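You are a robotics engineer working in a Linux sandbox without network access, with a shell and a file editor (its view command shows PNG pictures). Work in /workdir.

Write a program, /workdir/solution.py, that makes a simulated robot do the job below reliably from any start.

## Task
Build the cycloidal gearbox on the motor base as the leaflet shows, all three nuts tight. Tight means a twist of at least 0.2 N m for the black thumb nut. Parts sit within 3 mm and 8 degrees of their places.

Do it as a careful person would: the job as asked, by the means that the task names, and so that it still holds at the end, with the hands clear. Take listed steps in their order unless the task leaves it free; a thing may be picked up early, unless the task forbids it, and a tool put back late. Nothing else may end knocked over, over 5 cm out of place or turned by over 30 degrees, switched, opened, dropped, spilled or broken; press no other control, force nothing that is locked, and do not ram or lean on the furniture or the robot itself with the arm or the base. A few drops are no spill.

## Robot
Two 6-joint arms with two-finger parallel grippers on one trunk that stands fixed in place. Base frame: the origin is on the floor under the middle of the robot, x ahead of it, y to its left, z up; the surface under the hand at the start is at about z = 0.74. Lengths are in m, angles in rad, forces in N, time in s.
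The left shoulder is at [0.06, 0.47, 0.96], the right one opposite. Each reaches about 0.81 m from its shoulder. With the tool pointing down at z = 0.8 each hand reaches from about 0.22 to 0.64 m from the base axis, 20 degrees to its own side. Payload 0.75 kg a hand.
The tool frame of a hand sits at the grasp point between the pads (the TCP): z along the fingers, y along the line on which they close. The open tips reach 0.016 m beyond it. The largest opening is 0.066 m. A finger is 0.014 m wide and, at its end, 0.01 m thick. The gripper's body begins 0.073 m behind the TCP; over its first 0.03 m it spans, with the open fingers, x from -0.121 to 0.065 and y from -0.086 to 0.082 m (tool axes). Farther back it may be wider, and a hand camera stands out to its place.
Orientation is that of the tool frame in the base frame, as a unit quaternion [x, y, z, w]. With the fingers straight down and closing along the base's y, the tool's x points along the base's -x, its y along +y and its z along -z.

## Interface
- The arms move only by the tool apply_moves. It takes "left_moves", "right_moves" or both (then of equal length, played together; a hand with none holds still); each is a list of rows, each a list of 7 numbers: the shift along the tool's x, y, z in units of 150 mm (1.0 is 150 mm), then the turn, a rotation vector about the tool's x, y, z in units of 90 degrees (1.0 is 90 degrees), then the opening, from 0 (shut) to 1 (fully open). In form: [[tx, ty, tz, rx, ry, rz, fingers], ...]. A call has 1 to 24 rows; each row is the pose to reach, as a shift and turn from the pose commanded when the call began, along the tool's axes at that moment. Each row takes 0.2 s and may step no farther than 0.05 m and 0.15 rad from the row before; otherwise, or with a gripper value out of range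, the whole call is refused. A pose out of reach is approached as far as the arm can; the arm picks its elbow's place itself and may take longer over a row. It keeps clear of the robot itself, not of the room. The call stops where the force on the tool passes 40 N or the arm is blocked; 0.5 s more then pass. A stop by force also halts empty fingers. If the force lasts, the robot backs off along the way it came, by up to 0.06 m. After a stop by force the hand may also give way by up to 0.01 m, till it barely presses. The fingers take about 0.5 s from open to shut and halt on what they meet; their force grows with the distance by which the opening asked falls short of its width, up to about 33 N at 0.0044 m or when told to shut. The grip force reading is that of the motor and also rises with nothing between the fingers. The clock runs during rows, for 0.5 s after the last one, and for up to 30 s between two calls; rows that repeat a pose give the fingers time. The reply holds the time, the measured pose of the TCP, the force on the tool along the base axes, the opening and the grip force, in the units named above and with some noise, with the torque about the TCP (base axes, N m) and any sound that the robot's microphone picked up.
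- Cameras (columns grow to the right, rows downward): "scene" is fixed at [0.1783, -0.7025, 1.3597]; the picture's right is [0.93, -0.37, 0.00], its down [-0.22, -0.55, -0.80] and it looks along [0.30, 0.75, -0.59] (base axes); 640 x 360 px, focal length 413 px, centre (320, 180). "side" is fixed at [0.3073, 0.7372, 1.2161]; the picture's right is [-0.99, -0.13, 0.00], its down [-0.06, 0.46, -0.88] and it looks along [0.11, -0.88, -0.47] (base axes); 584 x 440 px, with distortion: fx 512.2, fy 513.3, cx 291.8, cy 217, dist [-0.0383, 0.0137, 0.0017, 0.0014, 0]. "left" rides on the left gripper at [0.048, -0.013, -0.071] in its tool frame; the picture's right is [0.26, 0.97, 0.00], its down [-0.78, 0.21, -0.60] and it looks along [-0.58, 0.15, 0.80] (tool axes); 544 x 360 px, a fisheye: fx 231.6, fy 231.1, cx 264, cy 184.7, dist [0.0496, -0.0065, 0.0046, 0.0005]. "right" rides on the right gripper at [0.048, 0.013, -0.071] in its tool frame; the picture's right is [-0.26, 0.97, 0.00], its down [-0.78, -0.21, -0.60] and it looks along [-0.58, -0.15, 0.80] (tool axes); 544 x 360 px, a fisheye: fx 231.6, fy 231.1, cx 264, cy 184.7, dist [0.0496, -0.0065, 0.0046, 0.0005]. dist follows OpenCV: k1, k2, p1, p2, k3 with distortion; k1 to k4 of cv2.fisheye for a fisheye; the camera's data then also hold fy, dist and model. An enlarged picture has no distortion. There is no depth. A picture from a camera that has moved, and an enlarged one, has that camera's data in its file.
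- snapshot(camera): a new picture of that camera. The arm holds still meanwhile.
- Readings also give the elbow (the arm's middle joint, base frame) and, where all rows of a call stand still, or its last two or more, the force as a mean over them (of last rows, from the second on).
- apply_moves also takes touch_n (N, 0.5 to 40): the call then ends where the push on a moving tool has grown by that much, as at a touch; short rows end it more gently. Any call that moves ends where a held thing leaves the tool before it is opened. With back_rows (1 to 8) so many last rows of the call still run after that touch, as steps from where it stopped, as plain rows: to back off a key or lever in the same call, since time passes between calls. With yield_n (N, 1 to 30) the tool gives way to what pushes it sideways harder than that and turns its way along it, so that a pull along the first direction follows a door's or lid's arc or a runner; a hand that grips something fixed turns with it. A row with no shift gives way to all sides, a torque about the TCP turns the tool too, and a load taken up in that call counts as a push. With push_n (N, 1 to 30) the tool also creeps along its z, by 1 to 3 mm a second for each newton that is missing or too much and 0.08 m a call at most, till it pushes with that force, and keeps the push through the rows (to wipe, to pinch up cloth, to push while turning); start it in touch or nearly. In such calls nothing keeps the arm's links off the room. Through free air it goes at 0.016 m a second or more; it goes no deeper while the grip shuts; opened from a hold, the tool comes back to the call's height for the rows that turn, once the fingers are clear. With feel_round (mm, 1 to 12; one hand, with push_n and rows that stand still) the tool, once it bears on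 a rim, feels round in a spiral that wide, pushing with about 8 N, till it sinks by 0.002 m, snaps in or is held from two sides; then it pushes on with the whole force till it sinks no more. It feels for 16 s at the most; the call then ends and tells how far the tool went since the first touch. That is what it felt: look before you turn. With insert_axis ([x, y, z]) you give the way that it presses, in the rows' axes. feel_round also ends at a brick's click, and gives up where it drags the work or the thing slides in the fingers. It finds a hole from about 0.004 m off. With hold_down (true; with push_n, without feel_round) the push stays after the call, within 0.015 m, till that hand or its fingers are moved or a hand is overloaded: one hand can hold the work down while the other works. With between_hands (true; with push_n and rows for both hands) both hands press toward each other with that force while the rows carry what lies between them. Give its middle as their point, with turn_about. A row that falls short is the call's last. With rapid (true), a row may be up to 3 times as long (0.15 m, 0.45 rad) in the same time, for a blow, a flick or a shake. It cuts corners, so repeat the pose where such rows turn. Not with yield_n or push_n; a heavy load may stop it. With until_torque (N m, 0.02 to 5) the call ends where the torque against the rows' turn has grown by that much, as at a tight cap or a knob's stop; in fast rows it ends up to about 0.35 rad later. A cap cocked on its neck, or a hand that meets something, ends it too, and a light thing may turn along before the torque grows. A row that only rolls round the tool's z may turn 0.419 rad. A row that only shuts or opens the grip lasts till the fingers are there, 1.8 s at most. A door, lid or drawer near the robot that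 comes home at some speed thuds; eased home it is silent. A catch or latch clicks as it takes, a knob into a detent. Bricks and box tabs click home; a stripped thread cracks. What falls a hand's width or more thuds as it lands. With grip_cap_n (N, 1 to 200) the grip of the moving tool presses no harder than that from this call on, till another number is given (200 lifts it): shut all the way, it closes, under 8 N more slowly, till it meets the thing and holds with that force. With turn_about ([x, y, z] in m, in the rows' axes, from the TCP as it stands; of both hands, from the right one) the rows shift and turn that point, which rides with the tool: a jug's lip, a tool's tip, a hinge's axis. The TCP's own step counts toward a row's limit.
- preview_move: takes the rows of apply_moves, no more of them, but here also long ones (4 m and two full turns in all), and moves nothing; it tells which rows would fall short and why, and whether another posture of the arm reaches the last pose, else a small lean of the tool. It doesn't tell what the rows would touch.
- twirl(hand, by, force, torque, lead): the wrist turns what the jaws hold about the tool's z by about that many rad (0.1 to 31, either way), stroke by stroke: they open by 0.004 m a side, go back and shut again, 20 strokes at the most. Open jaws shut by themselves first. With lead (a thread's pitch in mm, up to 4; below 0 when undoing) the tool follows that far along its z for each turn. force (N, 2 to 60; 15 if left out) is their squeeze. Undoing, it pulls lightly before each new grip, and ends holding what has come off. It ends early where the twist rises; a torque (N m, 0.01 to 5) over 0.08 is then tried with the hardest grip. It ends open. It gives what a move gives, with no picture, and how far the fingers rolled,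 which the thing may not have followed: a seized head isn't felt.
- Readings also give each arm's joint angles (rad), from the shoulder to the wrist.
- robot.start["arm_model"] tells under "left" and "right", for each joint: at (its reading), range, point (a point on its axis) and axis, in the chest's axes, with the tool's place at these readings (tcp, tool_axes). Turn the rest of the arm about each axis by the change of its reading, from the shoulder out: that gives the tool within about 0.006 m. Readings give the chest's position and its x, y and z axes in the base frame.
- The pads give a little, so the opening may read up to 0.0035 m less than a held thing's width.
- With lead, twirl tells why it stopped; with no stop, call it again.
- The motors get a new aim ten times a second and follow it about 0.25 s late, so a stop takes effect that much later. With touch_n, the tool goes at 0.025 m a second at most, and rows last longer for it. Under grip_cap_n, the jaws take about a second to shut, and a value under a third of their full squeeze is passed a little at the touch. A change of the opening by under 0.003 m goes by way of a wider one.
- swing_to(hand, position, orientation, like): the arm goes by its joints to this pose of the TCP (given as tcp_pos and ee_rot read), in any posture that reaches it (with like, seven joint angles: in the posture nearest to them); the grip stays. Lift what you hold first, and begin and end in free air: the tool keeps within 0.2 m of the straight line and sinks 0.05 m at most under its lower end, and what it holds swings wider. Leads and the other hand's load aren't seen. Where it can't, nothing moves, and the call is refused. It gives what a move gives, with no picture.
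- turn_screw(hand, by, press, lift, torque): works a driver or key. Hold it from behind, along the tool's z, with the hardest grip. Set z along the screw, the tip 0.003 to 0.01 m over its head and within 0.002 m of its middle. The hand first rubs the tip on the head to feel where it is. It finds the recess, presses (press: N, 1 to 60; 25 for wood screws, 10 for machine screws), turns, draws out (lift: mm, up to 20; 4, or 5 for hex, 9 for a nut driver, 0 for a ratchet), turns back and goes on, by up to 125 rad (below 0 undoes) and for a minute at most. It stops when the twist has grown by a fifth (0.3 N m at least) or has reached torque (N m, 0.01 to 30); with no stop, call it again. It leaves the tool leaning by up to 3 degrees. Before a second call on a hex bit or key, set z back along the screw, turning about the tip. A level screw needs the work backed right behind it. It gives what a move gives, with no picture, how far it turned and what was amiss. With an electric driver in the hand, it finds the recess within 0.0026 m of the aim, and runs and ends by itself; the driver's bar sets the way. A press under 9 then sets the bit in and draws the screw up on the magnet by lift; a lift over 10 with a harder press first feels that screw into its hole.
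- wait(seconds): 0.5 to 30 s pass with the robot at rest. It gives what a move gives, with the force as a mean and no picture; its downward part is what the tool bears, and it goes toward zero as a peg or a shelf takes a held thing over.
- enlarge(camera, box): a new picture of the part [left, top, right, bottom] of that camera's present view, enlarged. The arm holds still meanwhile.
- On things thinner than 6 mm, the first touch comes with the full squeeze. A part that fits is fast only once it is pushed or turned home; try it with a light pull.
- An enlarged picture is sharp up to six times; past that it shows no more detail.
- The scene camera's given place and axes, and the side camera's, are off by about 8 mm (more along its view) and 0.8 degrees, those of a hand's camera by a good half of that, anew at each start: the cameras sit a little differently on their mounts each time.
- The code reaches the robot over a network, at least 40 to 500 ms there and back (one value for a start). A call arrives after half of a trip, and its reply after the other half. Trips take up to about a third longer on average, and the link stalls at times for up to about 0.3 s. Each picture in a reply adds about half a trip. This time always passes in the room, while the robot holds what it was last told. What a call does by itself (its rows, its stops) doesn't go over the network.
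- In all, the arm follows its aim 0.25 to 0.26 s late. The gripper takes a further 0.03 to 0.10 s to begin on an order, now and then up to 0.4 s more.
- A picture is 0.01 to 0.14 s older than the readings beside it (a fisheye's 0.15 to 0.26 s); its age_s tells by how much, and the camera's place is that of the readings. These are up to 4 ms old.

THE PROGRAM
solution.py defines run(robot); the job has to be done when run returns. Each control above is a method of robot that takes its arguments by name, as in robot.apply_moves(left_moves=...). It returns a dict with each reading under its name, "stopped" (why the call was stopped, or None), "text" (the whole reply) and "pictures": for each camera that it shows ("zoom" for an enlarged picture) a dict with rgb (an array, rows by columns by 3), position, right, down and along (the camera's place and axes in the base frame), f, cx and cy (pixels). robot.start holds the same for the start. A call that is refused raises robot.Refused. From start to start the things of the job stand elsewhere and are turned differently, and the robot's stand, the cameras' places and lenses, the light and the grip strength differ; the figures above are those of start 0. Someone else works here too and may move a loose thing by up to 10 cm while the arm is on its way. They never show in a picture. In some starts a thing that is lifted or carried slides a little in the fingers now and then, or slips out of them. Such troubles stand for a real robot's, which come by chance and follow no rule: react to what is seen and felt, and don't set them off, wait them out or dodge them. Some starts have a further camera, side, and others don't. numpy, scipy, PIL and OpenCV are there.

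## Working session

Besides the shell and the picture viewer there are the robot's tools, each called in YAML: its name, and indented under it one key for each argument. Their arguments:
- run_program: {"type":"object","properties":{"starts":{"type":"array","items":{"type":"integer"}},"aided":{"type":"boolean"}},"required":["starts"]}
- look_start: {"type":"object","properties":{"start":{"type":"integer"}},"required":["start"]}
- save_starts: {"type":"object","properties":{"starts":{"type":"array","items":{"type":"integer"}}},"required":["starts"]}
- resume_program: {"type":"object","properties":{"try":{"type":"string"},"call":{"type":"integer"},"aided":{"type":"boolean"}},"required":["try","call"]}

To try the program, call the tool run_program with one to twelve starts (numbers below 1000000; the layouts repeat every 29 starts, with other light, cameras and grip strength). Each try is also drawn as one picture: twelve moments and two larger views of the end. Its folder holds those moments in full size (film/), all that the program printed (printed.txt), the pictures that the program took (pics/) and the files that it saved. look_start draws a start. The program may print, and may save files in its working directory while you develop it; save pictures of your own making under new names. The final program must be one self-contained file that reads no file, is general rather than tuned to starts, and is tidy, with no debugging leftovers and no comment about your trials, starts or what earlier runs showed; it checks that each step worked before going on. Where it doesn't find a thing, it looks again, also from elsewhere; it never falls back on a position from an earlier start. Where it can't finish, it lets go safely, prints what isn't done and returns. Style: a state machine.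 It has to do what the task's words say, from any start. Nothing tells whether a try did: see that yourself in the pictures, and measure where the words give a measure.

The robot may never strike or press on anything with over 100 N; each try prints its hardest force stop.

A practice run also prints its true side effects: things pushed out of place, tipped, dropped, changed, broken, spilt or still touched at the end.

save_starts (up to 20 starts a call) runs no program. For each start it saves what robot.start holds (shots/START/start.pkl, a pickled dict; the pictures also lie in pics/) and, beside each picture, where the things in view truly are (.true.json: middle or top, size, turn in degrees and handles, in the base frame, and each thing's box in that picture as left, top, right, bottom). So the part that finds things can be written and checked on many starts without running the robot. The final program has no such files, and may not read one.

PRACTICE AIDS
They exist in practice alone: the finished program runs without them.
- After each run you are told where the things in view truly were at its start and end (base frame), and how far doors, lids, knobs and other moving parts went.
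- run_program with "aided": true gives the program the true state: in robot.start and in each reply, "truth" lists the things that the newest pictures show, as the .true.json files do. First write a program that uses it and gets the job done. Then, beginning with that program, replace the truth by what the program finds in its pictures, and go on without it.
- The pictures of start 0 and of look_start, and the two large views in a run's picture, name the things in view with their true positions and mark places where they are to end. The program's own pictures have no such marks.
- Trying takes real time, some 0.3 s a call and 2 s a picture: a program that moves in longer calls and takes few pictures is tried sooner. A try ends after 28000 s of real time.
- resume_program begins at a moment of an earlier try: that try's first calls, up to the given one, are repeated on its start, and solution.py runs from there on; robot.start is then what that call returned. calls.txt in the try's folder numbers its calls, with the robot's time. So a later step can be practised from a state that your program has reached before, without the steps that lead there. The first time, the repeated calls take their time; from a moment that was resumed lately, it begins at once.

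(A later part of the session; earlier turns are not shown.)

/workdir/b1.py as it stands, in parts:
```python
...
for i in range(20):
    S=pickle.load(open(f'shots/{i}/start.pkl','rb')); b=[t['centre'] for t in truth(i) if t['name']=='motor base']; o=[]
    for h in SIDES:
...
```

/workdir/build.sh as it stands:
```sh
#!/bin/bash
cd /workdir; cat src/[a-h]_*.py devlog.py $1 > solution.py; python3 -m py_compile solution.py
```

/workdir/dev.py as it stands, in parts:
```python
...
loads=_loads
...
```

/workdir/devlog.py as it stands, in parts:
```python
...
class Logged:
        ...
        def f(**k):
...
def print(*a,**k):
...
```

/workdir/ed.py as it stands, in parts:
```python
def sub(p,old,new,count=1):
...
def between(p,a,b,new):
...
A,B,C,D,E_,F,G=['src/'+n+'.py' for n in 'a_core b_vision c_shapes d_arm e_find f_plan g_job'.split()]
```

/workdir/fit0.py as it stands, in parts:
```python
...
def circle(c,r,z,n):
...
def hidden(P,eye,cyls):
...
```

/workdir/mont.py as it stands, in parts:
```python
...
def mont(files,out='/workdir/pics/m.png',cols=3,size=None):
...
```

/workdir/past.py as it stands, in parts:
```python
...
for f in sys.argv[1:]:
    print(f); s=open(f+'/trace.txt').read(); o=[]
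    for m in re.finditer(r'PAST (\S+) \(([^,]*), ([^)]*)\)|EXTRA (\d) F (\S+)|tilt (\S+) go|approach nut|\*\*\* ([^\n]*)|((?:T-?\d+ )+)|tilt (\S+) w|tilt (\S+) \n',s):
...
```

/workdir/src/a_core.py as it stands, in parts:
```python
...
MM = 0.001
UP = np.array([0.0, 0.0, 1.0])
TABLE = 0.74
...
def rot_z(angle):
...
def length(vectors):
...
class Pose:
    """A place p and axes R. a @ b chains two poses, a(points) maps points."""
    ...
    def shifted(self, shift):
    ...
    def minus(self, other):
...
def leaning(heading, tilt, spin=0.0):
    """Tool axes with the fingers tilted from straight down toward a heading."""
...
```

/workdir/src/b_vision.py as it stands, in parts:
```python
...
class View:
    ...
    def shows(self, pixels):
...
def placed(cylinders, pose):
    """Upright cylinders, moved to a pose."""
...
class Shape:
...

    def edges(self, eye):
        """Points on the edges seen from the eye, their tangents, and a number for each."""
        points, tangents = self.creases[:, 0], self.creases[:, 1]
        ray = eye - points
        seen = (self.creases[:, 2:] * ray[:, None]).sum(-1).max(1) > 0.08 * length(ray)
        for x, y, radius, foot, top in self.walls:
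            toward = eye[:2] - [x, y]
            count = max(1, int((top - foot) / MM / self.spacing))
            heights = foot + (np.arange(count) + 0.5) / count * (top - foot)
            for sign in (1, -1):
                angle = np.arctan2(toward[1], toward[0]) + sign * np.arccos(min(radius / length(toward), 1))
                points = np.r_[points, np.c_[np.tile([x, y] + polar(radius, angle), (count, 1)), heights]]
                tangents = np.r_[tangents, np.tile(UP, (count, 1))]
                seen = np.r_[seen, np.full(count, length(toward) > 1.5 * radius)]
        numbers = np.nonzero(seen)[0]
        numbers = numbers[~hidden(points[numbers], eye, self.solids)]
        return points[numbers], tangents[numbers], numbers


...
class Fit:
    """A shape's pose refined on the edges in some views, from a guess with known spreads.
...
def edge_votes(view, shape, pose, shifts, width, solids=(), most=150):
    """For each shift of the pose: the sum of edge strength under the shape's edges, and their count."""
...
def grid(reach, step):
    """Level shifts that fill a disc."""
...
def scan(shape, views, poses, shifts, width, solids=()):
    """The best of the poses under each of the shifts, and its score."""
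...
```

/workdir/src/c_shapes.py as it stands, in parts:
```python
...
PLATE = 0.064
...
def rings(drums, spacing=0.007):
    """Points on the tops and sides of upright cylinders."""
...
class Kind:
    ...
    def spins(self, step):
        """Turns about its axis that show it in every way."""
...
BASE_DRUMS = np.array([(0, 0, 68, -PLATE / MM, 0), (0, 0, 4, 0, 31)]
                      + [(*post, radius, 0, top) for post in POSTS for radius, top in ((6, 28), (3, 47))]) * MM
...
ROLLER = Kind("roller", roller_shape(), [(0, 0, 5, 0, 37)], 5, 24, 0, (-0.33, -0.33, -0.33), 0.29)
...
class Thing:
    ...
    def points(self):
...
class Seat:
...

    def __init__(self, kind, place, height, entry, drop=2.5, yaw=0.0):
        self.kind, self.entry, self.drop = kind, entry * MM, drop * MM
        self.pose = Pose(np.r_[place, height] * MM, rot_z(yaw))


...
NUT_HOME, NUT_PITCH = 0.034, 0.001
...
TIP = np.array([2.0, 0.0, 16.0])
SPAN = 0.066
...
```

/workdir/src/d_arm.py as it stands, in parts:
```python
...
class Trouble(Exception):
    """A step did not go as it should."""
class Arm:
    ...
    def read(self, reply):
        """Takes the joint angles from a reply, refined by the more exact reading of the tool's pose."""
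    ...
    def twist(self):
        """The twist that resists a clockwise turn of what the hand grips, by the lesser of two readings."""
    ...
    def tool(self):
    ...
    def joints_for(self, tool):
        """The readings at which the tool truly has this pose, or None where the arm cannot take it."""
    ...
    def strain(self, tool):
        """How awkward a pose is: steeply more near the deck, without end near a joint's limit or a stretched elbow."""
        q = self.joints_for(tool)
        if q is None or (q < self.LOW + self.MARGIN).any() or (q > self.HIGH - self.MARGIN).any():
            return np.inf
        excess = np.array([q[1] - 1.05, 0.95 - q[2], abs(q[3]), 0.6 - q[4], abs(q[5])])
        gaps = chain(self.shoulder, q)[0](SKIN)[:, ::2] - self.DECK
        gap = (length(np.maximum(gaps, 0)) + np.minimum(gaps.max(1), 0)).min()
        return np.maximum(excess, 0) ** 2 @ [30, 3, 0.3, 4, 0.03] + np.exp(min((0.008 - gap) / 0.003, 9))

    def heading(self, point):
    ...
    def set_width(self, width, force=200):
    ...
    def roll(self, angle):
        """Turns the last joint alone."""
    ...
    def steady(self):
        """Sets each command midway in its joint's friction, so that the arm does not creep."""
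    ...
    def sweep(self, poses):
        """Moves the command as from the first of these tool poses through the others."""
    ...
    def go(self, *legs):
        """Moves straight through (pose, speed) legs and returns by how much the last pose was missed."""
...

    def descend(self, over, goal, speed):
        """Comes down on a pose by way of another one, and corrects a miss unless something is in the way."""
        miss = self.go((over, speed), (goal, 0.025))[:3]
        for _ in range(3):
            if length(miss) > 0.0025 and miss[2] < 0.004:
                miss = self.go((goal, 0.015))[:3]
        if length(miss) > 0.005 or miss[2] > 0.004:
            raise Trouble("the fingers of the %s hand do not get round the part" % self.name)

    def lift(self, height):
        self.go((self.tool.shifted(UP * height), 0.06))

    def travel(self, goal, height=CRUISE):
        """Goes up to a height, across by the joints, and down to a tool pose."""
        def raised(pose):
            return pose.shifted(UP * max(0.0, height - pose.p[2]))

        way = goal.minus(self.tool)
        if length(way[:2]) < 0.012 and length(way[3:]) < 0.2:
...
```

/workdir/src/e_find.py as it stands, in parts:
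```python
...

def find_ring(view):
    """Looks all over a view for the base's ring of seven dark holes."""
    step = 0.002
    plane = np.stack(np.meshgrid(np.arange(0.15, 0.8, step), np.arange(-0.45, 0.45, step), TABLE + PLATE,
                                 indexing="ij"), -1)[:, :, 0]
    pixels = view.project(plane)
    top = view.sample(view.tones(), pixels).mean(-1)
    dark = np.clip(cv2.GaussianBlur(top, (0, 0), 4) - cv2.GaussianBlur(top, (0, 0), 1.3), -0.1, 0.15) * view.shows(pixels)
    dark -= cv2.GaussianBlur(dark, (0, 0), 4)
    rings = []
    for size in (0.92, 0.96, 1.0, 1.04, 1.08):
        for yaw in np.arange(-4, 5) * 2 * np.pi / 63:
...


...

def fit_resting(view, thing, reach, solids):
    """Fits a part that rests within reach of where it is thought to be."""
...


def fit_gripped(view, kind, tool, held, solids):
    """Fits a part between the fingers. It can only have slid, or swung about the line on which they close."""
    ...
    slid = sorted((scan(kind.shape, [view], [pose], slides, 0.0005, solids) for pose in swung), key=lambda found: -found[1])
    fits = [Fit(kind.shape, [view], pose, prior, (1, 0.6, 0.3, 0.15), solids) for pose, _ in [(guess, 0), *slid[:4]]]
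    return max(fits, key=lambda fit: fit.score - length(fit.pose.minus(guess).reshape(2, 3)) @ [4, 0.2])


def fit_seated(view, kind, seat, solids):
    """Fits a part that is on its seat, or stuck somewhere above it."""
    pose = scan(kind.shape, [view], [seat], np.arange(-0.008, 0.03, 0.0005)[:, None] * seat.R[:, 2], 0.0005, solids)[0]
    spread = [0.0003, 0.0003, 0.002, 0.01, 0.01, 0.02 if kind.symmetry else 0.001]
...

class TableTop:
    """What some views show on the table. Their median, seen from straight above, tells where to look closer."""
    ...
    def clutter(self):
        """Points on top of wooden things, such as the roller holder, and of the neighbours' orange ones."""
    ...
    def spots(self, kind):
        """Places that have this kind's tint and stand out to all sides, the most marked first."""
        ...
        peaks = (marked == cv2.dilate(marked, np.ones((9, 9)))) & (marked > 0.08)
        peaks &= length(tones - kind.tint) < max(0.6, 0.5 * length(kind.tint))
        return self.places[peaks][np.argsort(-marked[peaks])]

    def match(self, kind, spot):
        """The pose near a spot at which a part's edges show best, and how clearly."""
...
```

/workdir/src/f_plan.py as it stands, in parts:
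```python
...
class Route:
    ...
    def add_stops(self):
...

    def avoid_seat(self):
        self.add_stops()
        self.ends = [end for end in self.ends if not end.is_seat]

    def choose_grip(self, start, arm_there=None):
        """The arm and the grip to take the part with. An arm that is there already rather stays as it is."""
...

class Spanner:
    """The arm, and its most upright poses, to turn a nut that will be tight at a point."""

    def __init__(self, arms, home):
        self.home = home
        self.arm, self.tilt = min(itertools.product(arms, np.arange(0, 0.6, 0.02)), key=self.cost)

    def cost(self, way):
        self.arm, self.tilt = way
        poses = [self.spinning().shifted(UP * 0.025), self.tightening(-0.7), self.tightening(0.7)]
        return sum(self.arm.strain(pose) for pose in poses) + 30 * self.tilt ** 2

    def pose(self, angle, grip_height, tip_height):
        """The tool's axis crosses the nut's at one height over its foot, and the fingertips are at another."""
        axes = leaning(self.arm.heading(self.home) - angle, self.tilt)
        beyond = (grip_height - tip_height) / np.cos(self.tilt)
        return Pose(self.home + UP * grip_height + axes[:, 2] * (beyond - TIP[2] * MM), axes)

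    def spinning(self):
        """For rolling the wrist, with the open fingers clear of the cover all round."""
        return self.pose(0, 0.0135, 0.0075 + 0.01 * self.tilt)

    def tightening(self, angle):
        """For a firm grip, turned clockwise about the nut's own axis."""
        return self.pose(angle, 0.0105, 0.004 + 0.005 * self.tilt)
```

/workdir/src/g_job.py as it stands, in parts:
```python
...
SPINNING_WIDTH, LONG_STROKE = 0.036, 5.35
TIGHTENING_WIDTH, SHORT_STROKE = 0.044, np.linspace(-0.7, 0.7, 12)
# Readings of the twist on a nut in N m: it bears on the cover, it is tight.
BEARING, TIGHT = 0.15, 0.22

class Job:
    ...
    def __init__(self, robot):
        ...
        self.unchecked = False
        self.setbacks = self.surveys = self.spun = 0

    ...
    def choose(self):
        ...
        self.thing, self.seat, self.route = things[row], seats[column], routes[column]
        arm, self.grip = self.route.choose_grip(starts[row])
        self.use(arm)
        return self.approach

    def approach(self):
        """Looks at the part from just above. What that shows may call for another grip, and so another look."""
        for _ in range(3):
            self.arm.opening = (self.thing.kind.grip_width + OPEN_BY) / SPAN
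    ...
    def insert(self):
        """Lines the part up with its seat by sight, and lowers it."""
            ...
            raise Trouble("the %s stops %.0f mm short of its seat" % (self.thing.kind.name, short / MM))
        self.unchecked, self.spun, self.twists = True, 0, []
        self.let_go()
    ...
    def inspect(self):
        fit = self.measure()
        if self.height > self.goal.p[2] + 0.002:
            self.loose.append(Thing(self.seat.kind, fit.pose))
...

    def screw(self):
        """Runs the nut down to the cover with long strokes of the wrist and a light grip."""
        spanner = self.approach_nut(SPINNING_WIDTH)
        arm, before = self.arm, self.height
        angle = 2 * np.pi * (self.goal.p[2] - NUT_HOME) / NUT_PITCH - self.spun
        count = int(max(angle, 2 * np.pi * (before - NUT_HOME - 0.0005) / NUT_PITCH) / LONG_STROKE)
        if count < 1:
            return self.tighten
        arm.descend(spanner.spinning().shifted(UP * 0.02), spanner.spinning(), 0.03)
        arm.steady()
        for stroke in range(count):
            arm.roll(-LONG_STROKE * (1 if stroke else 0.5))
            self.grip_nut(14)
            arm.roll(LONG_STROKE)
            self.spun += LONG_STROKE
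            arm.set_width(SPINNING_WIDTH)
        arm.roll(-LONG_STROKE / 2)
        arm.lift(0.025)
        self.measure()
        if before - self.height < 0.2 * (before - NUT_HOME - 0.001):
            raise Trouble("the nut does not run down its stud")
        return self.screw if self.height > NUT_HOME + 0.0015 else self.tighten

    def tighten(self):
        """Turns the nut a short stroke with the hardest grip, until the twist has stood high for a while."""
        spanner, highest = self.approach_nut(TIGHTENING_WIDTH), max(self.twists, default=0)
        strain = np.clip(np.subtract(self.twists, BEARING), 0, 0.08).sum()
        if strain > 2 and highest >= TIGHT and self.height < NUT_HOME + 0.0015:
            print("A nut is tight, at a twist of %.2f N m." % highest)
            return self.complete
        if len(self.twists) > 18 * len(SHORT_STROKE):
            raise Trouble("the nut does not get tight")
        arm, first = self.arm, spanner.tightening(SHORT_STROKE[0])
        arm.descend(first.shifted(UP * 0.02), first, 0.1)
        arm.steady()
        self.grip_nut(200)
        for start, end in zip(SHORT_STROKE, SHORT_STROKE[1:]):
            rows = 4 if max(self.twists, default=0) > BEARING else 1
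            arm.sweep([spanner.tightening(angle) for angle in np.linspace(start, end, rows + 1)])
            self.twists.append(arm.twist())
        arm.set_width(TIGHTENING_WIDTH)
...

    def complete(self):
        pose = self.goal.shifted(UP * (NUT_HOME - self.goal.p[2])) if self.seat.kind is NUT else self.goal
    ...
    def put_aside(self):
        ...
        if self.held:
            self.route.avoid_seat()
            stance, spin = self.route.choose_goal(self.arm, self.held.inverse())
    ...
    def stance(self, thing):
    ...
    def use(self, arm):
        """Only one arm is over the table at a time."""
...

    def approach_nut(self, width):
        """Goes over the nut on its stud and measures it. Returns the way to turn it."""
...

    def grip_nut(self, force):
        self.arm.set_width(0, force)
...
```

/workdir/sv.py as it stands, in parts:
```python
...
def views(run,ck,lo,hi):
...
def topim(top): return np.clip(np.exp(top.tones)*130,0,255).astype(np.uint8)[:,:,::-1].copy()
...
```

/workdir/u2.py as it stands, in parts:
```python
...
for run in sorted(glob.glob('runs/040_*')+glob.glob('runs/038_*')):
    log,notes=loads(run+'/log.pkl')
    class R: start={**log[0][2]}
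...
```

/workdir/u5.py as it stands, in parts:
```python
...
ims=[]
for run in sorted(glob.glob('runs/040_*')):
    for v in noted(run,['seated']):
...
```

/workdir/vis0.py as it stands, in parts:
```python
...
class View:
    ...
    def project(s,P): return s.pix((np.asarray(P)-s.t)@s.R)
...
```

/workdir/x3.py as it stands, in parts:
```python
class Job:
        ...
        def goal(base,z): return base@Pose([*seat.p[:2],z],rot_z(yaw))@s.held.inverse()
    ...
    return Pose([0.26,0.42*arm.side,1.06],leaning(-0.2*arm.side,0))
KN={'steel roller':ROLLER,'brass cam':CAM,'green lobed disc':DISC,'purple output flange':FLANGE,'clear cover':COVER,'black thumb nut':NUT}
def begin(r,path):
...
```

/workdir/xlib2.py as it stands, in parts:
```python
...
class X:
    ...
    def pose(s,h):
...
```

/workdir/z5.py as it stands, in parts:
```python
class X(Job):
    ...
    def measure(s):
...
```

```bash
cd /workdir && cat sv.py m5b.py; ls shots/15 shots/15/pics; cat lay.py | head -20
```

```text
from dev import *
def views(run,ck,lo,hi):
    log,notes=load(run); j=loads(run+'/ck_%d.pkl'%ck); V=[]
    for n in range(lo,hi+1):
        name,k,r,t=log[n]
        if name=='snapshot':
            a=[x for x in j.arms if x.name==k['camera']][0]
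            m=n
            while a.name+'_joint angles' not in log[m][2]: m-=1
            a.read({**log[m][2],'stopped':None})
            v=View(pic(log,n),Pose()); v.q,v.width,v.turn=a.q,a.width,np.zeros(3); v.call=n; V.append(a.register(v))
    return j,V
def topim(top): return np.clip(np.exp(top.tones)*130,0,255).astype(np.uint8)[:,:,::-1].copy()
if __name__=='__main__':
    ims=[]
    for ck,lo,hi in ((62,1,62),(381,350,381),(413,382,413)):
        j,V=views('runs/035_start0',ck,lo,hi); top=TableTop(V,j.station,placed(BASE_DRUMS,j.base)); ims.append(cv2.resize(topim(top),None,fx=2,fy=2))
        sp=top.spots(ROLLER); taken=np.r_[j.base(rings(BASE_DRUMS)),top.wood(),*[t.points() for t in j.loose if t.kind is not ROLLER]]
        sp=[s for s in sp if length(taken[:,:2]-s[:2]).min()>0.008]
        print(len(V),len(sp),[(*s[:2].round(3).tolist(),round(top.match(ROLLER,s)[1],2)) for s in sp[:24]])
    mont(ims,'/tmp/a.png',2)
from m1 import *
from sv import views
def test(s,j,vs,name):
    tr=true_things(s,j)
    t0=time.time(); sol=placed(BASE_DRUMS,j.base); top=TableTop(vs,j.base.p,sol); wood=top.wood(); taken=np.r_[j.base(rings(BASE_DRUMS)),wood]; out=[]
    for kind,n in ((COVER,1),(DISC,1),(FLANGE,1),(CAM,1),(NUT,3),(ROLLER,7)):
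        sp=np.array([q for q in top.spots(kind) if length(taken[:,:2]-q[:2]).min()>0.008])
        th=top.find(kind,n+1,taken,[],[],0.75); o=[]
        for t in th:
            e,nm=min((length(q-t.pose.p[:2]),nm) for nm,q,y in tr); c=top.match(kind,t.pose.p+UP*0.013)[1]
            o.append('%.1f'%c+('#%d'%length(sp[:,:2]-t.pose.p[:2]).argmin() if KN.get(nm) is kind and e<0.022 else 'X'+('(%.2f,%.2f)'%tuple((t.pose.p-j.base.p)[:2]))))
        for t in th[:n]: taken=np.r_[taken,t.points()]
        out.append(kind.name[:2]+('!!' if len(th)<n else '')+'/%d '%len(sp)+' '.join(o))
    print(s,name,'|'.join(out),'t%.0f'%(time.time()-t0),flush=True)
if sys.argv[1]=='a':
  for s in STARTS:
    j,V=survey(s); test(s,j,V,'all'); test(s,j,V[6:10]+V[16:20],'8')
else:
  for s,run,ck,lo,hi in ((0,35,62,1,62),(0,35,381,350,381),(0,35,413,382,413),(0,35,445,414,445),(2,35,61,1,61),(2,35,310,279,310),(3,37,64,1,64),(19,37,0,0,0),(12,36,0,0,0)):
    d='runs/%03d_start%d'%(run,s)
    if not ck: ck=hi=min(int(f.split('_')[-1][:-4]) for f in glob.glob(d+'/ck_*.pkl')); lo=1
    j,V=views(d,ck,lo,hi); test(s,j,V,ck)
shots/15:
pics
start.pkl

shots/15/pics:
000_left.json
000_left.png
000_left.true.json
000_right.json
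000_right.png
000_right.true.json
000_scene.json
000_scene.png
000_scene.true.json
000_side.json
000_side.png
000_side.true.json
import pickle,json,glob,sys
import numpy as np, cv2
from PIL import Image
def truth(i):
    T={}
    best=[]
    for f in glob.glob(f'shots/{i}/pics/*.true.json'):
        for t in json.load(open(f))['things']:
            T[(t['name'],tuple(t['centre']))]=t
    return list(T.values())
if __name__=='__main__':
  for i in range(20):
    T=truth(i)
    print(i,len(T))
    for t in sorted(T,key=lambda t:t['name']):
        print('   ',t['name'],t['centre'],t['size'],t['yaw'],t['tilt'],t['foot_top_z'])
```

```bash
cd /workdir && cat > u6.py <<'E'
from sv import *
import re
def surveys():
    """(name, job, views, true rollers in the job's frame)"""
    for run in sorted(glob.glob('runs/040_*')):
        tr=open(run+'/trace.txt').read(); log,_=loads(run+'/log.pkl'); cks=sorted(int(f.split('_')[-1][:-4]) for f in glob.glob(run+'/ck_*.pkl'))
        starts=[int(x) for x in re.findall(r'(\d+) t\d+ (?:prepare|survey)',tr)]; ends=[int(x) for x in re.findall(r'(\d+) t\d+ take_stock',tr)]
        for hi in ends:
            lo=max(s for s in starts if s<hi)+1
            if hi not in cks: continue
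            j,V=views(run,hi,lo,hi)
            if not any(s.kind is ROLLER for st in j.steps for s in st): continue
            T={}
            for l in log[lo:hi+1]:
                t=l[2].get('truth') or []
                for x in (t.get('things',[]) if isinstance(t,dict) else t): T[(x['name'],*np.round(x['centre'][:2],2))]=x
            b=[x for x in T.values() if x['name']=='motor base']; off=j.base.p[:2]-b[0]['centre'][:2] if b else 0
            R=np.array([x['centre'][:2]+off for x in T.values() if x['name']=='steel roller' and x['centre'][2]<0.78])
            yield run[-7:]+'@%d'%hi,j,V,R
if __name__=='__main__':
    ims=[]; D=[]
    for name,j,V,R in surveys():
        top=TableTop(V,j.station,placed(BASE_DRUMS,j.base)); im=cv2.resize(topim(top),None,fx=1.4,fy=1.4)
        for r in R:
            u=((r-top.places[0,0,:2])/0.002*1.4)[::-1].astype(int); cv2.circle(im,tuple(u.tolist()),14,(0,0,255))
        cv2.putText(im,name,(2,12),0,.5,(0,255,255)); ims.append(im)
        taken=np.concatenate([j.base(rings(BASE_DRUMS)),top.clutter(),*[t.points() for t in j.loose if t.kind is not ROLLER and t.pose.p[2]<0.76]])
        sp=np.array([s for s in top.spots(ROLLER) if length(taken[:,:2]-s[:2]).min()>0.008]); o=[]
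        for r in R:
            k=length(sp[:,:2]-r).argmin(); d=length(sp[k,:2]-r)
            o.append('#%d d%.0f c%.2f'%(k,d*1e3,top.match(ROLLER,np.r_[r,TABLE+0.013])[1]))
        print(name,len(V),len(sp),o,flush=True); D.append((name,j.station,j.base,taken,V,R))
    mont(ims,'/tmp/a.png',3)
E
python3 u6.py
```

```text
start14@64 21 47 ['#1 d6 c1.84', '#9 d4 c1.54', '#6 d4 c1.86', '#10 d8 c1.42', '#5 d8 c1.58', '#4 d5 c1.32', '#3 d5 c1.81']
start14@305 12 37 []
start15@61 20 64 ['#2 d4 c1.69', '#6 d4 c1.41', '#10 d4 c1.25', '#4 d1 c1.66', '#40 d52 c1.30', '#1 d4 c1.57', '#0 d4 c1.54']
start15@228 12 45 ['#5 d2 c1.28', '#31 d53 c1.21']
start15@294 12 41 ['#2 d4 c1.50', '#20 d53 c1.15']
start15@369 12 45 ['#24 d51 c1.23']
start15@405 12 39 ['#20 d54 c1.20']
start15@442 12 40 ['#3 d8 c1.22']
start19@64 20 40 ['#8 d4 c1.71', '#0 d2 c1.30', '#6 d2 c1.45', '#5 d1 c1.34', '#7 d3 c1.25', '#13 d2 c1.64', '#12 d3 c1.00']
start19@302 12 36 ['#9 d4 c1.01']
_start2@64 21 56 ['#8 d1 c1.45', '#6 d1 c1.36', '#5 d2 c1.73', '#13 d1 c1.41', '#7 d2 c1.33', '#14 d2 c1.70', '#10 d1 c1.43']
```

View /tmp/a.png

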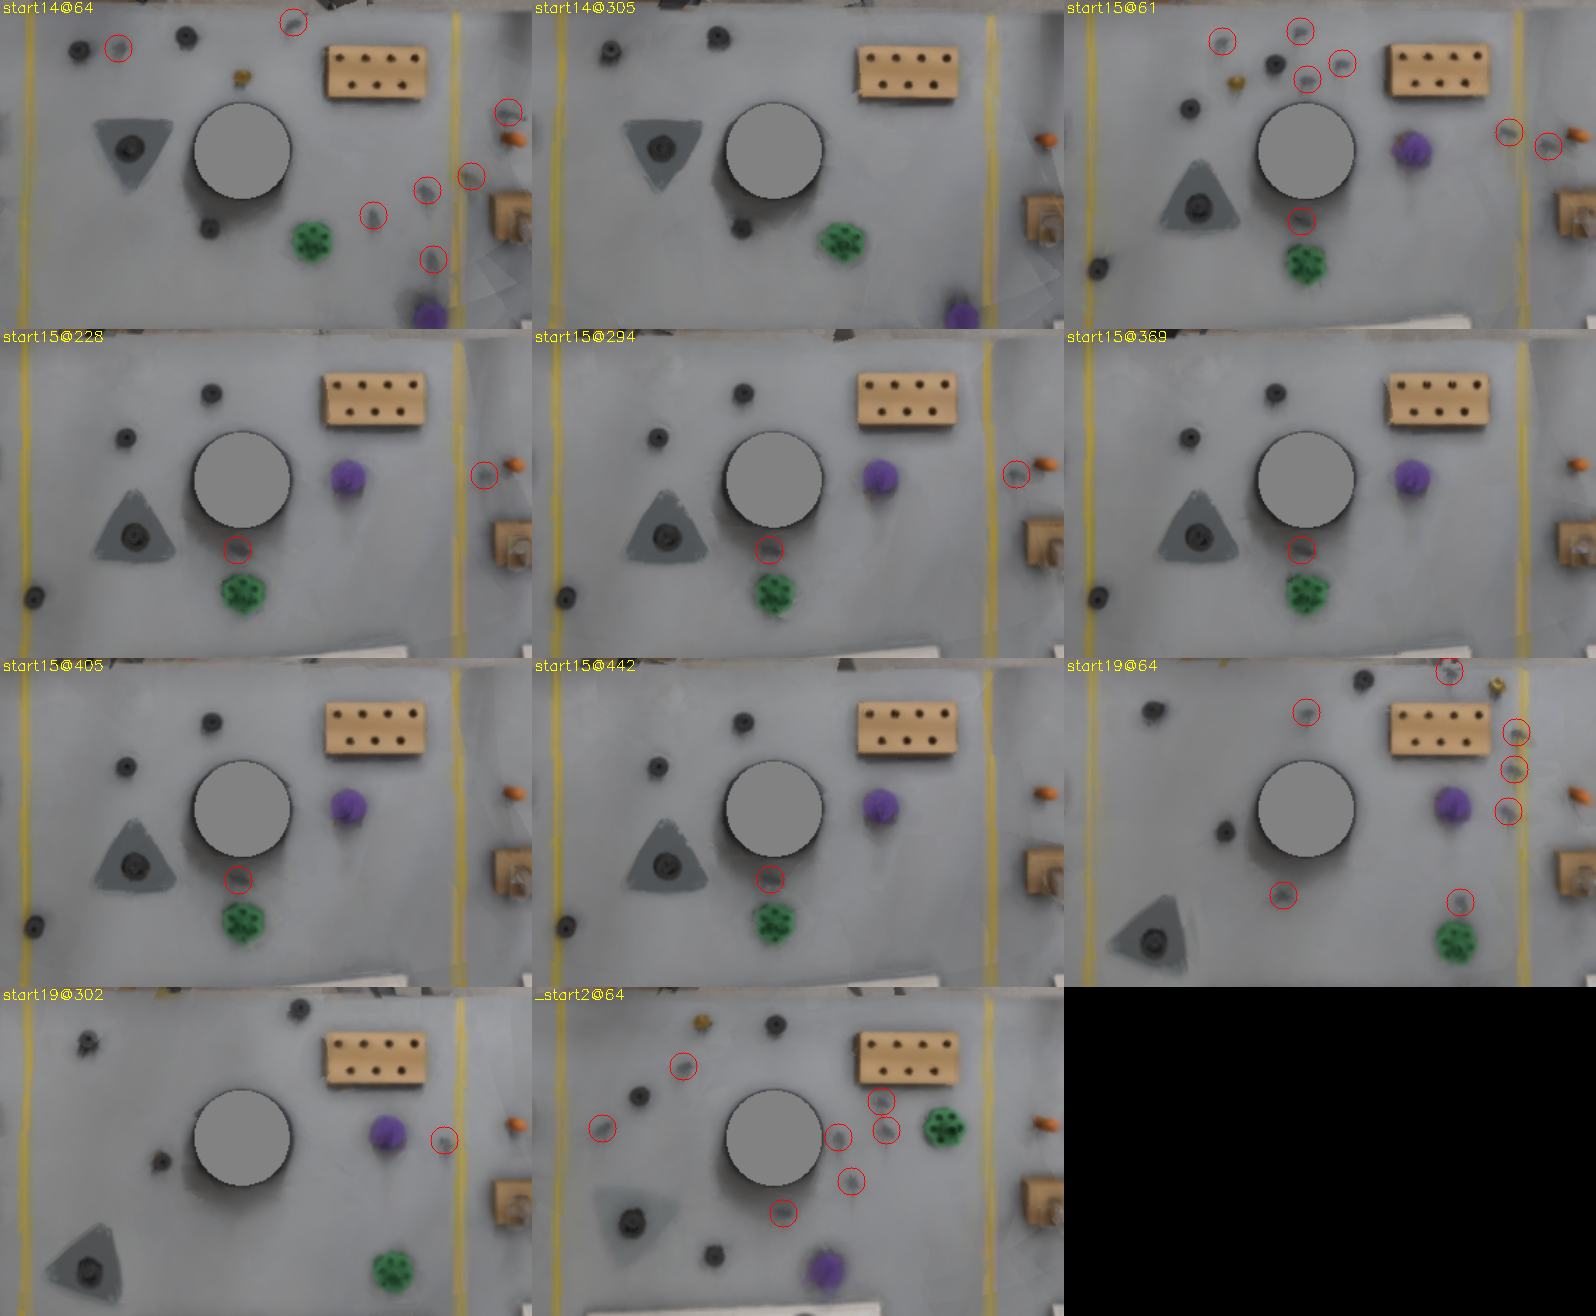

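```bash
cd /workdir && cat ed.py && cat > /tmp/e2.py <<'E'
import sys; sys.path.insert(0,'/workdir')
from ed import *
sub(E_,"""        peaks &= length(tones - kind.tint) < max(0.6, 0.5 * length(kind.tint))
""","""        shade = np.clip((tones - kind.tint).mean(-1, keepdims=True), -0.4, 0)
        peaks &= length(tones - shade - kind.tint) < max(0.6, 0.5 * length(kind.tint))
""")
E
python3 /tmp/e2.py; cat > u7.py <<'E'
from u6 import *
for name,j,V,R in surveys():
    top=TableTop(V,j.station,placed(BASE_DRUMS,j.base))
    taken=np.concatenate([j.base(rings(BASE_DRUMS)),top.clutter(),*[t.points() for t in j.loose if t.kind is not ROLLER and t.pose.p[2]<0.76]])
    sp=np.array([s for s in top.spots(ROLLER) if length(taken[:,:2]-s[:2]).min()>0.008]); T=[];F=[]
    for k,s in enumerate(sp[:29]):
        pose,c=top.match(ROLLER,s)
        if c<0.6: continue
        views=[v for v in V if v.shows(v.project(s[None]))[0] and not hidden(s[None],v.pose.p,top.solids)[0]]
        views=sorted(views,key=lambda v:length(v.pose.p-s))[:6]
        per=[scan(ROLLER.shape,[v],[pose],grid(0.002,0.001),0.001,top.solids)[1]/ROLLER.clarity for v in views]
        o='#%d %.2f m%.2f n%d'%(k,c,np.median(per),len(views))
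        if len(R) and length(R-pose.p[:2]).min()<0.012: T.append(o)
        else: F.append(o+'(%.2f,%.2f)'%tuple((pose.p-j.station)[:2]))
    print(name,len(R),'TRUE',T,'\n      FALSE',F,flush=True)
E
python3 u7.py
```

```text
def sub(p,old,new,count=1):
    s=open(p).read(); assert s.count(old)>=1,(p,old); open(p,'w').write(s.replace(old,new,count))
def between(p,a,b,new):
    s=open(p).read(); i=s.index(a); k=s.index(b,i) if b else len(s); open(p,'w').write(s[:i]+new+s[k:])
A,B,C,D,E_,F,G=['src/'+n+'.py' for n in 'a_core b_vision c_shapes d_arm e_find f_plan g_job'.split()]
start14@64 7 TRUE ['#6 1.75 m2.01 n6', '#8 1.80 m1.97 n6', '#9 1.25 m1.45 n6', '#10 1.60 m1.76 n6', '#11 1.83 m2.00 n6', '#15 1.56 m1.96 n6', '#16 1.33 m1.52 n6'] 
      FALSE ['#1 0.69 m0.69 n6(-0.22,-0.13)', '#2 0.69 m0.68 n6(-0.21,0.18)', '#14 0.71 m0.79 n6(0.12,0.35)', '#17 0.99 m1.00 n6(0.26,0.39)', '#19 0.71 m0.98 n6(-0.22,-0.12)', '#23 0.61 m0.57 n6(-0.22,-0.21)']
start14@305 0 TRUE [] 
      FALSE ['#0 0.65 m0.83 n6(-0.22,-0.10)', '#3 0.62 m0.64 n5(-0.21,0.13)', '#7 0.96 m1.03 n4(0.08,0.41)', '#8 1.04 m1.02 n6(0.26,0.40)', '#10 0.79 m0.77 n6(0.08,0.41)', '#12 0.91 m1.00 n3(-0.22,-0.01)', '#14 0.82 m1.27 n3(-0.22,0.02)', '#17 0.69 m0.75 n6(0.12,0.35)', '#25 0.63 m0.41 n6(0.23,-0.31)']
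start15@61 7 TRUE ['#2 1.60 m1.73 n6', '#3 1.57 m1.63 n6', '#4 1.72 m1.80 n6', '#6 1.67 m2.02 n6', '#9 1.37 m1.59 n6', '#13 1.38 m1.52 n6', '#14 1.19 m1.38 n6'] 
      FALSE ['#5 0.89 m0.68 n6(0.25,0.40)', '#20 0.63 m0.55 n6(-0.21,-0.27)']
start15@228 2 TRUE ['#4 1.11 m1.25 n6', '#8 1.26 m1.47 n6'] 
      FALSE ['#0 0.64 m0.68 n6(-0.22,-0.16)', '#2 0.63 m0.74 n6(-0.21,-0.26)', '#5 0.88 m0.69 n6(0.25,0.40)', '#16 0.61 m0.60 n6(0.12,0.35)', '#19 0.89 m0.90 n6(0.25,0.24)', '#23 0.65 m0.68 n6(-0.21,-0.06)']
start15@294 2 TRUE ['#8 1.53 m1.67 n6', '#12 1.10 m1.17 n6'] 
      FALSE ['#0 0.67 m0.73 n6(-0.22,-0.28)', '#6 0.80 m0.80 n6(0.25,0.40)', '#14 0.68 m0.83 n4(0.06,0.42)', '#18 0.95 m0.92 n6(0.26,0.24)']
start15@369 1 TRUE ['#4 1.09 m1.26 n6'] 
      FALSE ['#8 0.84 m0.80 n6(0.25,0.40)', '#12 0.61 m0.77 n4(0.06,0.41)', '#14 0.62 m0.63 n6(-0.22,-0.26)', '#18 0.84 m0.92 n6(0.25,0.23)', '#23 0.92 m0.74 n6(0.23,-0.31)']
start15@405 1 TRUE ['#10 1.20 m1.33 n6'] 
      FALSE ['#3 0.69 m0.59 n6(-0.22,-0.17)', '#8 0.84 m0.68 n6(0.25,0.40)', '#16 0.61 m0.63 n4(0.05,0.42)', '#20 0.93 m0.92 n6(0.25,0.24)']
start15@442 1 TRUE ['#9 1.16 m1.29 n6'] 
      FALSE ['#0 0.63 m0.66 n6(-0.22,-0.27)', '#6 0.72 m0.68 n6(0.25,0.40)', '#15 1.03 m1.02 n6(0.25,0.24)', '#20 0.62 m0.43 n6(0.25,0.31)']
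start19@64 7 TRUE ['#0 1.33 m1.25 n6', '#5 1.34 m1.51 n6', '#7 1.56 m1.58 n6', '#8 1.26 m1.46 n6', '#9 1.76 m1.84 n6', '#13 1.00 m1.33 n6', '#14 1.61 m1.81 n6'] 
      FALSE ['#4 1.03 m0.96 n6(0.26,0.40)', '#11 0.76 m0.89 n6(-0.22,-0.11)', '#16 0.62 m0.77 n6(0.12,0.35)']
start19@302 1 TRUE ['#13 1.12 m1.44 n6'] 
      FALSE ['#6 0.97 m0.84 n6(0.25,0.40)']
_start2@64 7 TRUE ['#6 1.78 m1.90 n6', '#8 1.42 m1.66 n6', '#9 1.35 m1.47 n6', '#10 1.49 m1.78 n6', '#12 1.38 m1.65 n6', '#15 1.46 m1.71 n6', '#17 1.62 m1.79 n6'] 
      FALSE ['#3 0.83 m0.84 n6(0.25,0.40)', '#5 0.76 m0.79 n6(-0.22,-0.16)', '#18 0.62 m0.71 n6(-0.22,-0.11)']
```

```bash
cd /workdir && cp -r src old/src_ctx9a && cat > /tmp/e3.py <<'E'
import sys; sys.path.insert(0,'/workdir')
from ed import *
# border of the table map
sub(E_,"""        peaks &= length(tones - shade - kind.tint) < max(0.6, 0.5 * length(kind.tint))
""","""        peaks &= length(tones - shade - kind.tint) < max(0.6, 0.5 * length(kind.tint))
        peaks = np.pad(peaks[3:-3, 3:-3], 3)
""")
# turn by marks
sub(B,'''    def edges(self, eye):''','''    def marks(self):
        """The shape with only those edges that tell how it is turned about its axis."""
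        shape, points, tangents = copy.copy(self), self.creases[:, 0], self.creases[:, 1]
        shape.creases = self.creases[(abs((points * tangents)[:, :2].sum(1)) > 1e-7) | (tangents[:, 2] != 0)]
        shape.walls = [wall for wall in self.walls if wall[:2].any()]
        return shape

    def edges(self, eye):''')
between(E_,"def fit_resting","def fit_gripped",'''def best_turn(view, kind, pose, solids):
    """The pose, turned about the part's axis to where its marks show best. It stays unless that is clearly better."""
    marks, poses = kind.shape.marks(), [pose @ spin for spin in kind.spins(0.03)]
    votes = [edge_votes(view, marks, turned, grid(0.0003, 0.0003), 0.0003, solids, 400) for turned in poses]
    scores = np.array([(strength - 0.15 * count).max() for strength, count in votes])
    return poses[scores.argmax()] if scores.max() > scores[0] + 3 else pose


def fit_resting(view, thing, reach, solids):
    """Fits a part that rests within reach of where it is thought to be."""
    kind, spread = thing.kind, np.array([0.003, 0.003, 0.002, 0.01, 0.01, 0.001])
    pose = scan(kind.shape, [view], [thing.pose], grid(reach, 0.001), 0.001, solids)[0]
    if kind.symmetry:
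        pose = Fit(kind.shape, [view], pose, spread, (1, 0.6), solids).pose
        pose = scan(kind.shape, [view], [pose @ spin for spin in kind.spins(0.07)], grid(0.001, 0.0005), 0.0004, solids)[0]
        spread[5] = 0.1
    return fit_turned(view, kind, Fit(kind.shape, [view], pose, spread, FINE, solids), spread, solids)


''')
sub(E_,"def best_turn(view, kind, pose, solids):","def fit_turned(view, kind, fit, spread, solids):")
between(E_,'''    """The pose, turned about the part's axis''',"def fit_resting",'''    """The fit, or a new one where the part's marks show clearly better at another turn about its axis."""
    marks, poses = kind.shape.marks(), [fit.pose @ spin for spin in kind.spins(0.03)]
    votes = [edge_votes(view, marks, pose, grid(0.0003, 0.0003), 0.0003, solids, 400) for pose in poses]
    scores = np.array([(strength - 0.15 * count).max() for strength, count in votes])
    if scores.max() < scores[0] + max(3, 0.25 * scores.max()):
        return fit
    return Fit(kind.shape, [view], poses[scores.argmax()], spread, FINE[1:], solids)


''')
sub(E_,"""    fits = [Fit(kind.shape, [view], pose, prior, (1, 0.6, 0.3, 0.15), solids) for pose, _ in [(guess, 0), *slid[:4]]]
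    return max(fits, key=lambda fit: fit.score - length(fit.pose.minus(guess).reshape(2, 3)) @ [4, 0.2])
""","""    fits = [Fit(kind.shape, [view], pose, prior, FINE, solids) for pose, _ in [(guess, 0), *slid[:4]]]
    best = max(fits, key=lambda fit: fit.score - length(fit.pose.minus(guess).reshape(2, 3)) @ [4, 0.2])
    return fit_turned(view, kind, best, prior, solids)
""")
sub(E_,"def find_ring(view):","""# How far off, in mm, an edge may lie in each round of a close fit.
FINE = (1, 0.6, 0.3, 0.15)


def find_ring(view):""")
between(E_,"    pose = scan(kind.shape, [view], [seat]","class TableTop",'''    raised = scan(kind.shape, [view], [seat], np.arange(-0.008, 0.03, 0.0005)[:, None] * seat.R[:, 2], 0.0005, solids)[0]
    spread = [0.0003, 0.0003, 0.002, 0.01, 0.01, 0.02 if kind.symmetry else 0.001]
    fits = [Fit(kind.shape, [view], pose, spread, (1, 0.6, 0.3, 0.2), solids) for pose in (seat, raised)]
    return max(fits, key=lambda fit: fit.score - 5 * length(fit.pose.p - seat.p))


''')
sub(G,"if self.height > self.goal.p[2] + 0.002:","if self.height > self.goal.p[2] + 0.7 * self.seat.drop:")
sub(C,"drop=2.5, yaw","drop=2.8, yaw")
# stretched elbow
sub(D,"""np.array([q[1] - 1.05, 0.95 - q[2], abs(q[3]), 0.6 - q[4], abs(q[5])])""","""np.array([q[1] - 1.05, 0.95 - q[2], 0.7 - q[2], abs(q[3]), 0.6 - q[4], abs(q[5])])""")
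sub(D,"[30, 3, 0.3, 4, 0.03]","[30, 3, 40, 0.3, 4, 0.03]")
between(D,"    def descend(self","    def lift(self",'''    def descend(self, over, goal, speed):
        """Comes down on a pose by way of another one, at which the joints get time to arrive."""
        self.go(*[(over, speed)] * 3, (goal, 0.025))
        self.settle(goal)

    def settle(self, goal):
        """Corrects a small miss. Where friction leaves the tool short, the next try aims a little beyond."""
        miss, beyond = self.tool.p - goal.p, np.zeros(3)
        for _ in range(4):
            if length(miss) < 0.0022:
                return
            self.go((goal.shifted(beyond), 0.015))
            before, miss = miss, self.tool.p - goal.p
            beyond = np.where(miss * before > 0, np.clip(beyond - miss, -0.003, 0.003), 0)
        if length(miss) > 0.005 or miss[2] > 0.004:
            raise Trouble("the fingers of the %s hand do not get round the part" % self.name)

''')
sub(F,'''    def avoid_seat(self):
        self.add_stops()
        self.ends = [end for end in self.ends if not end.is_seat]
''','''    def avoid_seat(self, source):
        """Leaves only places on the table: the stops, and as a last resort the one that the part came from."""
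        self.add_stops()
        source.onward += 10
        self.ends = [end for end in [*self.ends, source] if end.pose.p[2] < TABLE + PLATE / 2]
''')
sub(G,"self.route.avoid_seat()","self.route.avoid_seat(self.stance(self.thing))")
between(F,"class Spanner:",None,'''class Spanner:
    """The arm, and its most upright poses, to swing so far either way about a nut that will be tight at a point."""

    def __init__(self, arms, home, swing):
        self.home, self.swing = home, swing
        way = min(itertools.product(arms, np.arange(0, 0.95, 0.02)), key=self.cost)
        if self.cost(way) == np.inf:
            raise Trouble("a stud is out of reach")

    def cost(self, way):
        self.arm, self.tilt = way
        poses = [self.hovering(), *(self.tightening(angle).shifted(UP * 0.01) for angle in (-self.swing, self.swing))]
        return sum(self.arm.strain(pose) for pose in poses) + 20 * self.tilt ** 2

    def pose(self, angle, grip_height, tip_height):
        """The tool's axis crosses the nut's at one height over its foot, and the fingertips are at another."""
        axes = leaning(self.arm.heading(self.home) - angle, self.tilt)
        beyond = (grip_height - tip_height) / np.cos(self.tilt)
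        return Pose(self.home + UP * grip_height + axes[:, 2] * (beyond - TIP[2] * MM), axes)

    def spinning(self):
        """For rolling the wrist, with the open fingers clear of the cover all round."""
        return self.pose(0, 0.0135, 0.0075 + 0.007 * self.tilt)

    def spinning_ends(self):
        """How high over its seat the nut gets too low for the fingers of a leaning hand to hold it all round."""
        return max(0.0, 0.02 * self.tilt - 0.0047)

    def tightening(self, angle):
        """For a firm grip, turned clockwise about the nut's own axis."""
        return self.pose(angle, 0.0105, 0.004 + 0.005 * self.tilt)

    def hovering(self):
        return self.pose(0, 0.0135, 0.0085).shifted(UP * 0.025)
''')
sub(G,'''        arm, self.grip = self.route.choose_grip(starts[row])
        self.use(arm)
''','''        try:
            arm, self.grip = self.route.choose_grip(starts[row])
        except Trouble:
            self.loose.remove(self.thing)
            raise
        self.use(arm)
''')
between(G,"    def screw(self):","    def complete(self):",'''    def screw(self):
        """Runs the nut down toward the cover with long strokes of the wrist and a light grip."""
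        spanner = self.approach_nut(SPINNING_WIDTH, 0)
        arm, before, sink = self.arm, self.height, LONG_STROKE / (2 * np.pi) * NUT_PITCH
        count = int((self.thread_left() - spanner.spinning_ends()) / sink)
        if count < 1:
            return self.tighten
        arm.descend(spanner.spinning().shifted(UP * 0.02), spanner.spinning(), 0.03)
        arm.steady()
        wound = spanner.spinning() @ Pose(R=rot_z(-LONG_STROKE / 2))
        for stroke in range(count):
            arm.roll(-LONG_STROKE * (1 if stroke else 0.5))
            if length(arm.tool.p - wound.p) > 0.0025:
                arm.settle(wound)
                arm.steady()
            self.grip_nut(14)
            self.sunk += sink
            arm.roll(LONG_STROKE)
            arm.set_width(SPINNING_WIDTH)
        arm.roll(-LONG_STROKE / 2)
        arm.lift(0.025)
        self.measure()
        if before - self.height < 0.3 * count * sink - 0.0003:
            raise Trouble("the nut does not run down its stud")
        return self.screw if self.thread_left() - spanner.spinning_ends() > sink else self.tighten

    def tighten(self):
        """Turns the nut a short stroke with the hardest grip, until the twist has stood high for a while."""
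        spanner, highest = self.approach_nut(TIGHTENING_WIDTH, SHORT_STROKE / 2), max(self.twists, default=0)
        strain = np.clip(np.subtract(self.twists, BEARING), 0, 0.08).sum()
        if strain > 2 and highest >= TIGHT and self.height < NUT_HOME + 0.0015:
            print("A nut is tight, at a twist of %.2f N m." % highest)
            return self.complete
        if len(self.twists) > 18 * READINGS:
            raise Trouble("the nut does not get tight")
        arm, sink = self.arm, SHORT_STROKE / (2 * np.pi) * NUT_PITCH
        poses = [spanner.tightening(angle) for angle in np.linspace(-0.5, 0.5, 4 * READINGS + 1) * SHORT_STROKE]
        arm.descend(poses[0].shifted(UP * 0.02), poses[0], 0.1)
        arm.steady()
        self.grip_nut(200)
        if self.thread_left() > 1.5 * sink and len(self.twists) < 40:
            arm.sweep(poses[::4])
            self.twists.append(0.0)
        else:
            for first in range(0, 4 * READINGS, 4):
                arm.sweep(poses[first:first + 5:1 if max(self.twists, default=0) > BEARING else 4])
                self.twists.append(arm.twist())
        self.sunk += sink
        arm.set_width(TIGHTENING_WIDTH)
        arm.go((poses[-1].shifted(UP * 0.02), 0.05), (spanner.hovering(), 0.1))
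        return self.tighten

''')
sub(G,"TIGHTENING_WIDTH, SHORT_STROKE = 0.044, np.linspace(-0.7, 0.7, 12)\n# Readings of the twist on a nut in N m: it bears on the cover, it is tight.\nBEARING, TIGHT = 0.15, 0.22",
 "TIGHTENING_WIDTH, SHORT_STROKE = 0.044, 1.4\n# The readings of the twist in a short stroke, and in N m those of a nut that bears on the cover or is tight.\nREADINGS, BEARING, TIGHT = 11, 0.15, 0.22")
sub(G,"self.setbacks = self.surveys = self.spun = 0","self.setbacks = self.surveys = self.sunk = 0")
sub(G,"self.unchecked, self.spun, self.twists","self.unchecked, self.sunk, self.twists")
between(G,"    def approach_nut","    def grip_nut",'''    def approach_nut(self, width, swing):
        """Goes over the nut on its stud and measures it. Returns the way to turn it."""
        home = [*self.goal.p[:2], NUT_HOME]
        spanner = Spanner(self.arms, self.base(home), swing)
        self.use(spanner.arm)
        self.arm.opening = width / SPAN
        self.arm.travel(spanner.hovering())
        self.measure()
        spanner.home = self.seen(home)
        return spanner

    def thread_left(self):
        """How far the nut has yet to sink: by the strokes made, unless it is seen to stand clearly higher."""
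        return max(self.goal.p[2] - self.sunk, self.height - 0.0005) - NUT_HOME

''')
E
python3 /tmp/e3.py && sed -i 's/s\.spun/s.sunk/' z5.py && ./build.sh z5.py && cat > u8.py <<'E'
from dev import *
j=loads('runs/040_start14/ck_707.pkl')
for a in j.arms: a.errors=a.errors*0
for x,y in [(.426,-.02),(.513,-.07),(.513,.03),(.513,-.02),(.563,-.07),(.563,.08),(.563,.03),(.563,-.02),(.604,.047)]:
    o=[]
    for sw in (0,0.7):
        t0=time.time(); sp=Spanner(j.arms,np.array([x,y,.838]),sw); o.append('%s tilt %.2f q2 %.2f/%.2f ends %.1f (%.2fs)'%(sp.arm.name[0],sp.tilt,sp.arm.joints_for(sp.tightening(sw))[2],sp.arm.joints_for(sp.tightening(sw).shifted(UP*.02))[2],sp.spinning_ends()*1e3,time.time()-t0))
    print(x,y,o)
E
python3 u8.py
```

```text
0.426 -0.02 ['r tilt 0.08 q2 0.87/0.83 ends 0.0 (0.20s)', 'r tilt 0.10 q2 0.86/0.83 ends 0.0 (0.21s)']
0.513 -0.07 ['r tilt 0.18 q2 0.84/0.80 ends 0.0 (0.17s)', 'r tilt 0.18 q2 0.74/0.69 ends 0.0 (0.18s)']
0.513 0.03 ['l tilt 0.28 q2 0.78/0.74 ends 0.9 (0.27s)', 'l tilt 0.34 q2 0.71/0.66 ends 2.1 (0.23s)']
0.513 -0.02 ['r tilt 0.30 q2 0.75/0.70 ends 1.3 (0.17s)', 'r tilt 0.38 q2 0.70/0.65 ends 2.9 (0.16s)']
0.563 -0.07 ['r tilt 0.32 q2 0.75/0.70 ends 1.7 (0.13s)', 'r tilt 0.40 q2 0.68/0.64 ends 3.3 (0.12s)']
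0.563 0.08 ['l tilt 0.30 q2 0.77/0.73 ends 1.3 (0.13s)', 'l tilt 0.36 q2 0.68/0.64 ends 2.5 (0.13s)']
0.563 0.03 ['l tilt 0.44 q2 0.74/0.70 ends 4.1 (0.13s)', 'l tilt 0.58 q2 0.68/0.65 ends 6.9 (0.12s)']
0.563 -0.02 ['r tilt 0.48 q2 0.76/0.72 ends 4.9 (0.12s)', 'r tilt 0.62 q2 0.67/0.63 ends 7.7 (0.10s)']
0.604 0.047 ['l tilt 0.54 q2 0.73/0.69 ends 6.1 (0.08s)', 'l tilt 0.72 q2 0.64/0.61 ends 9.7 (0.05s)']
```

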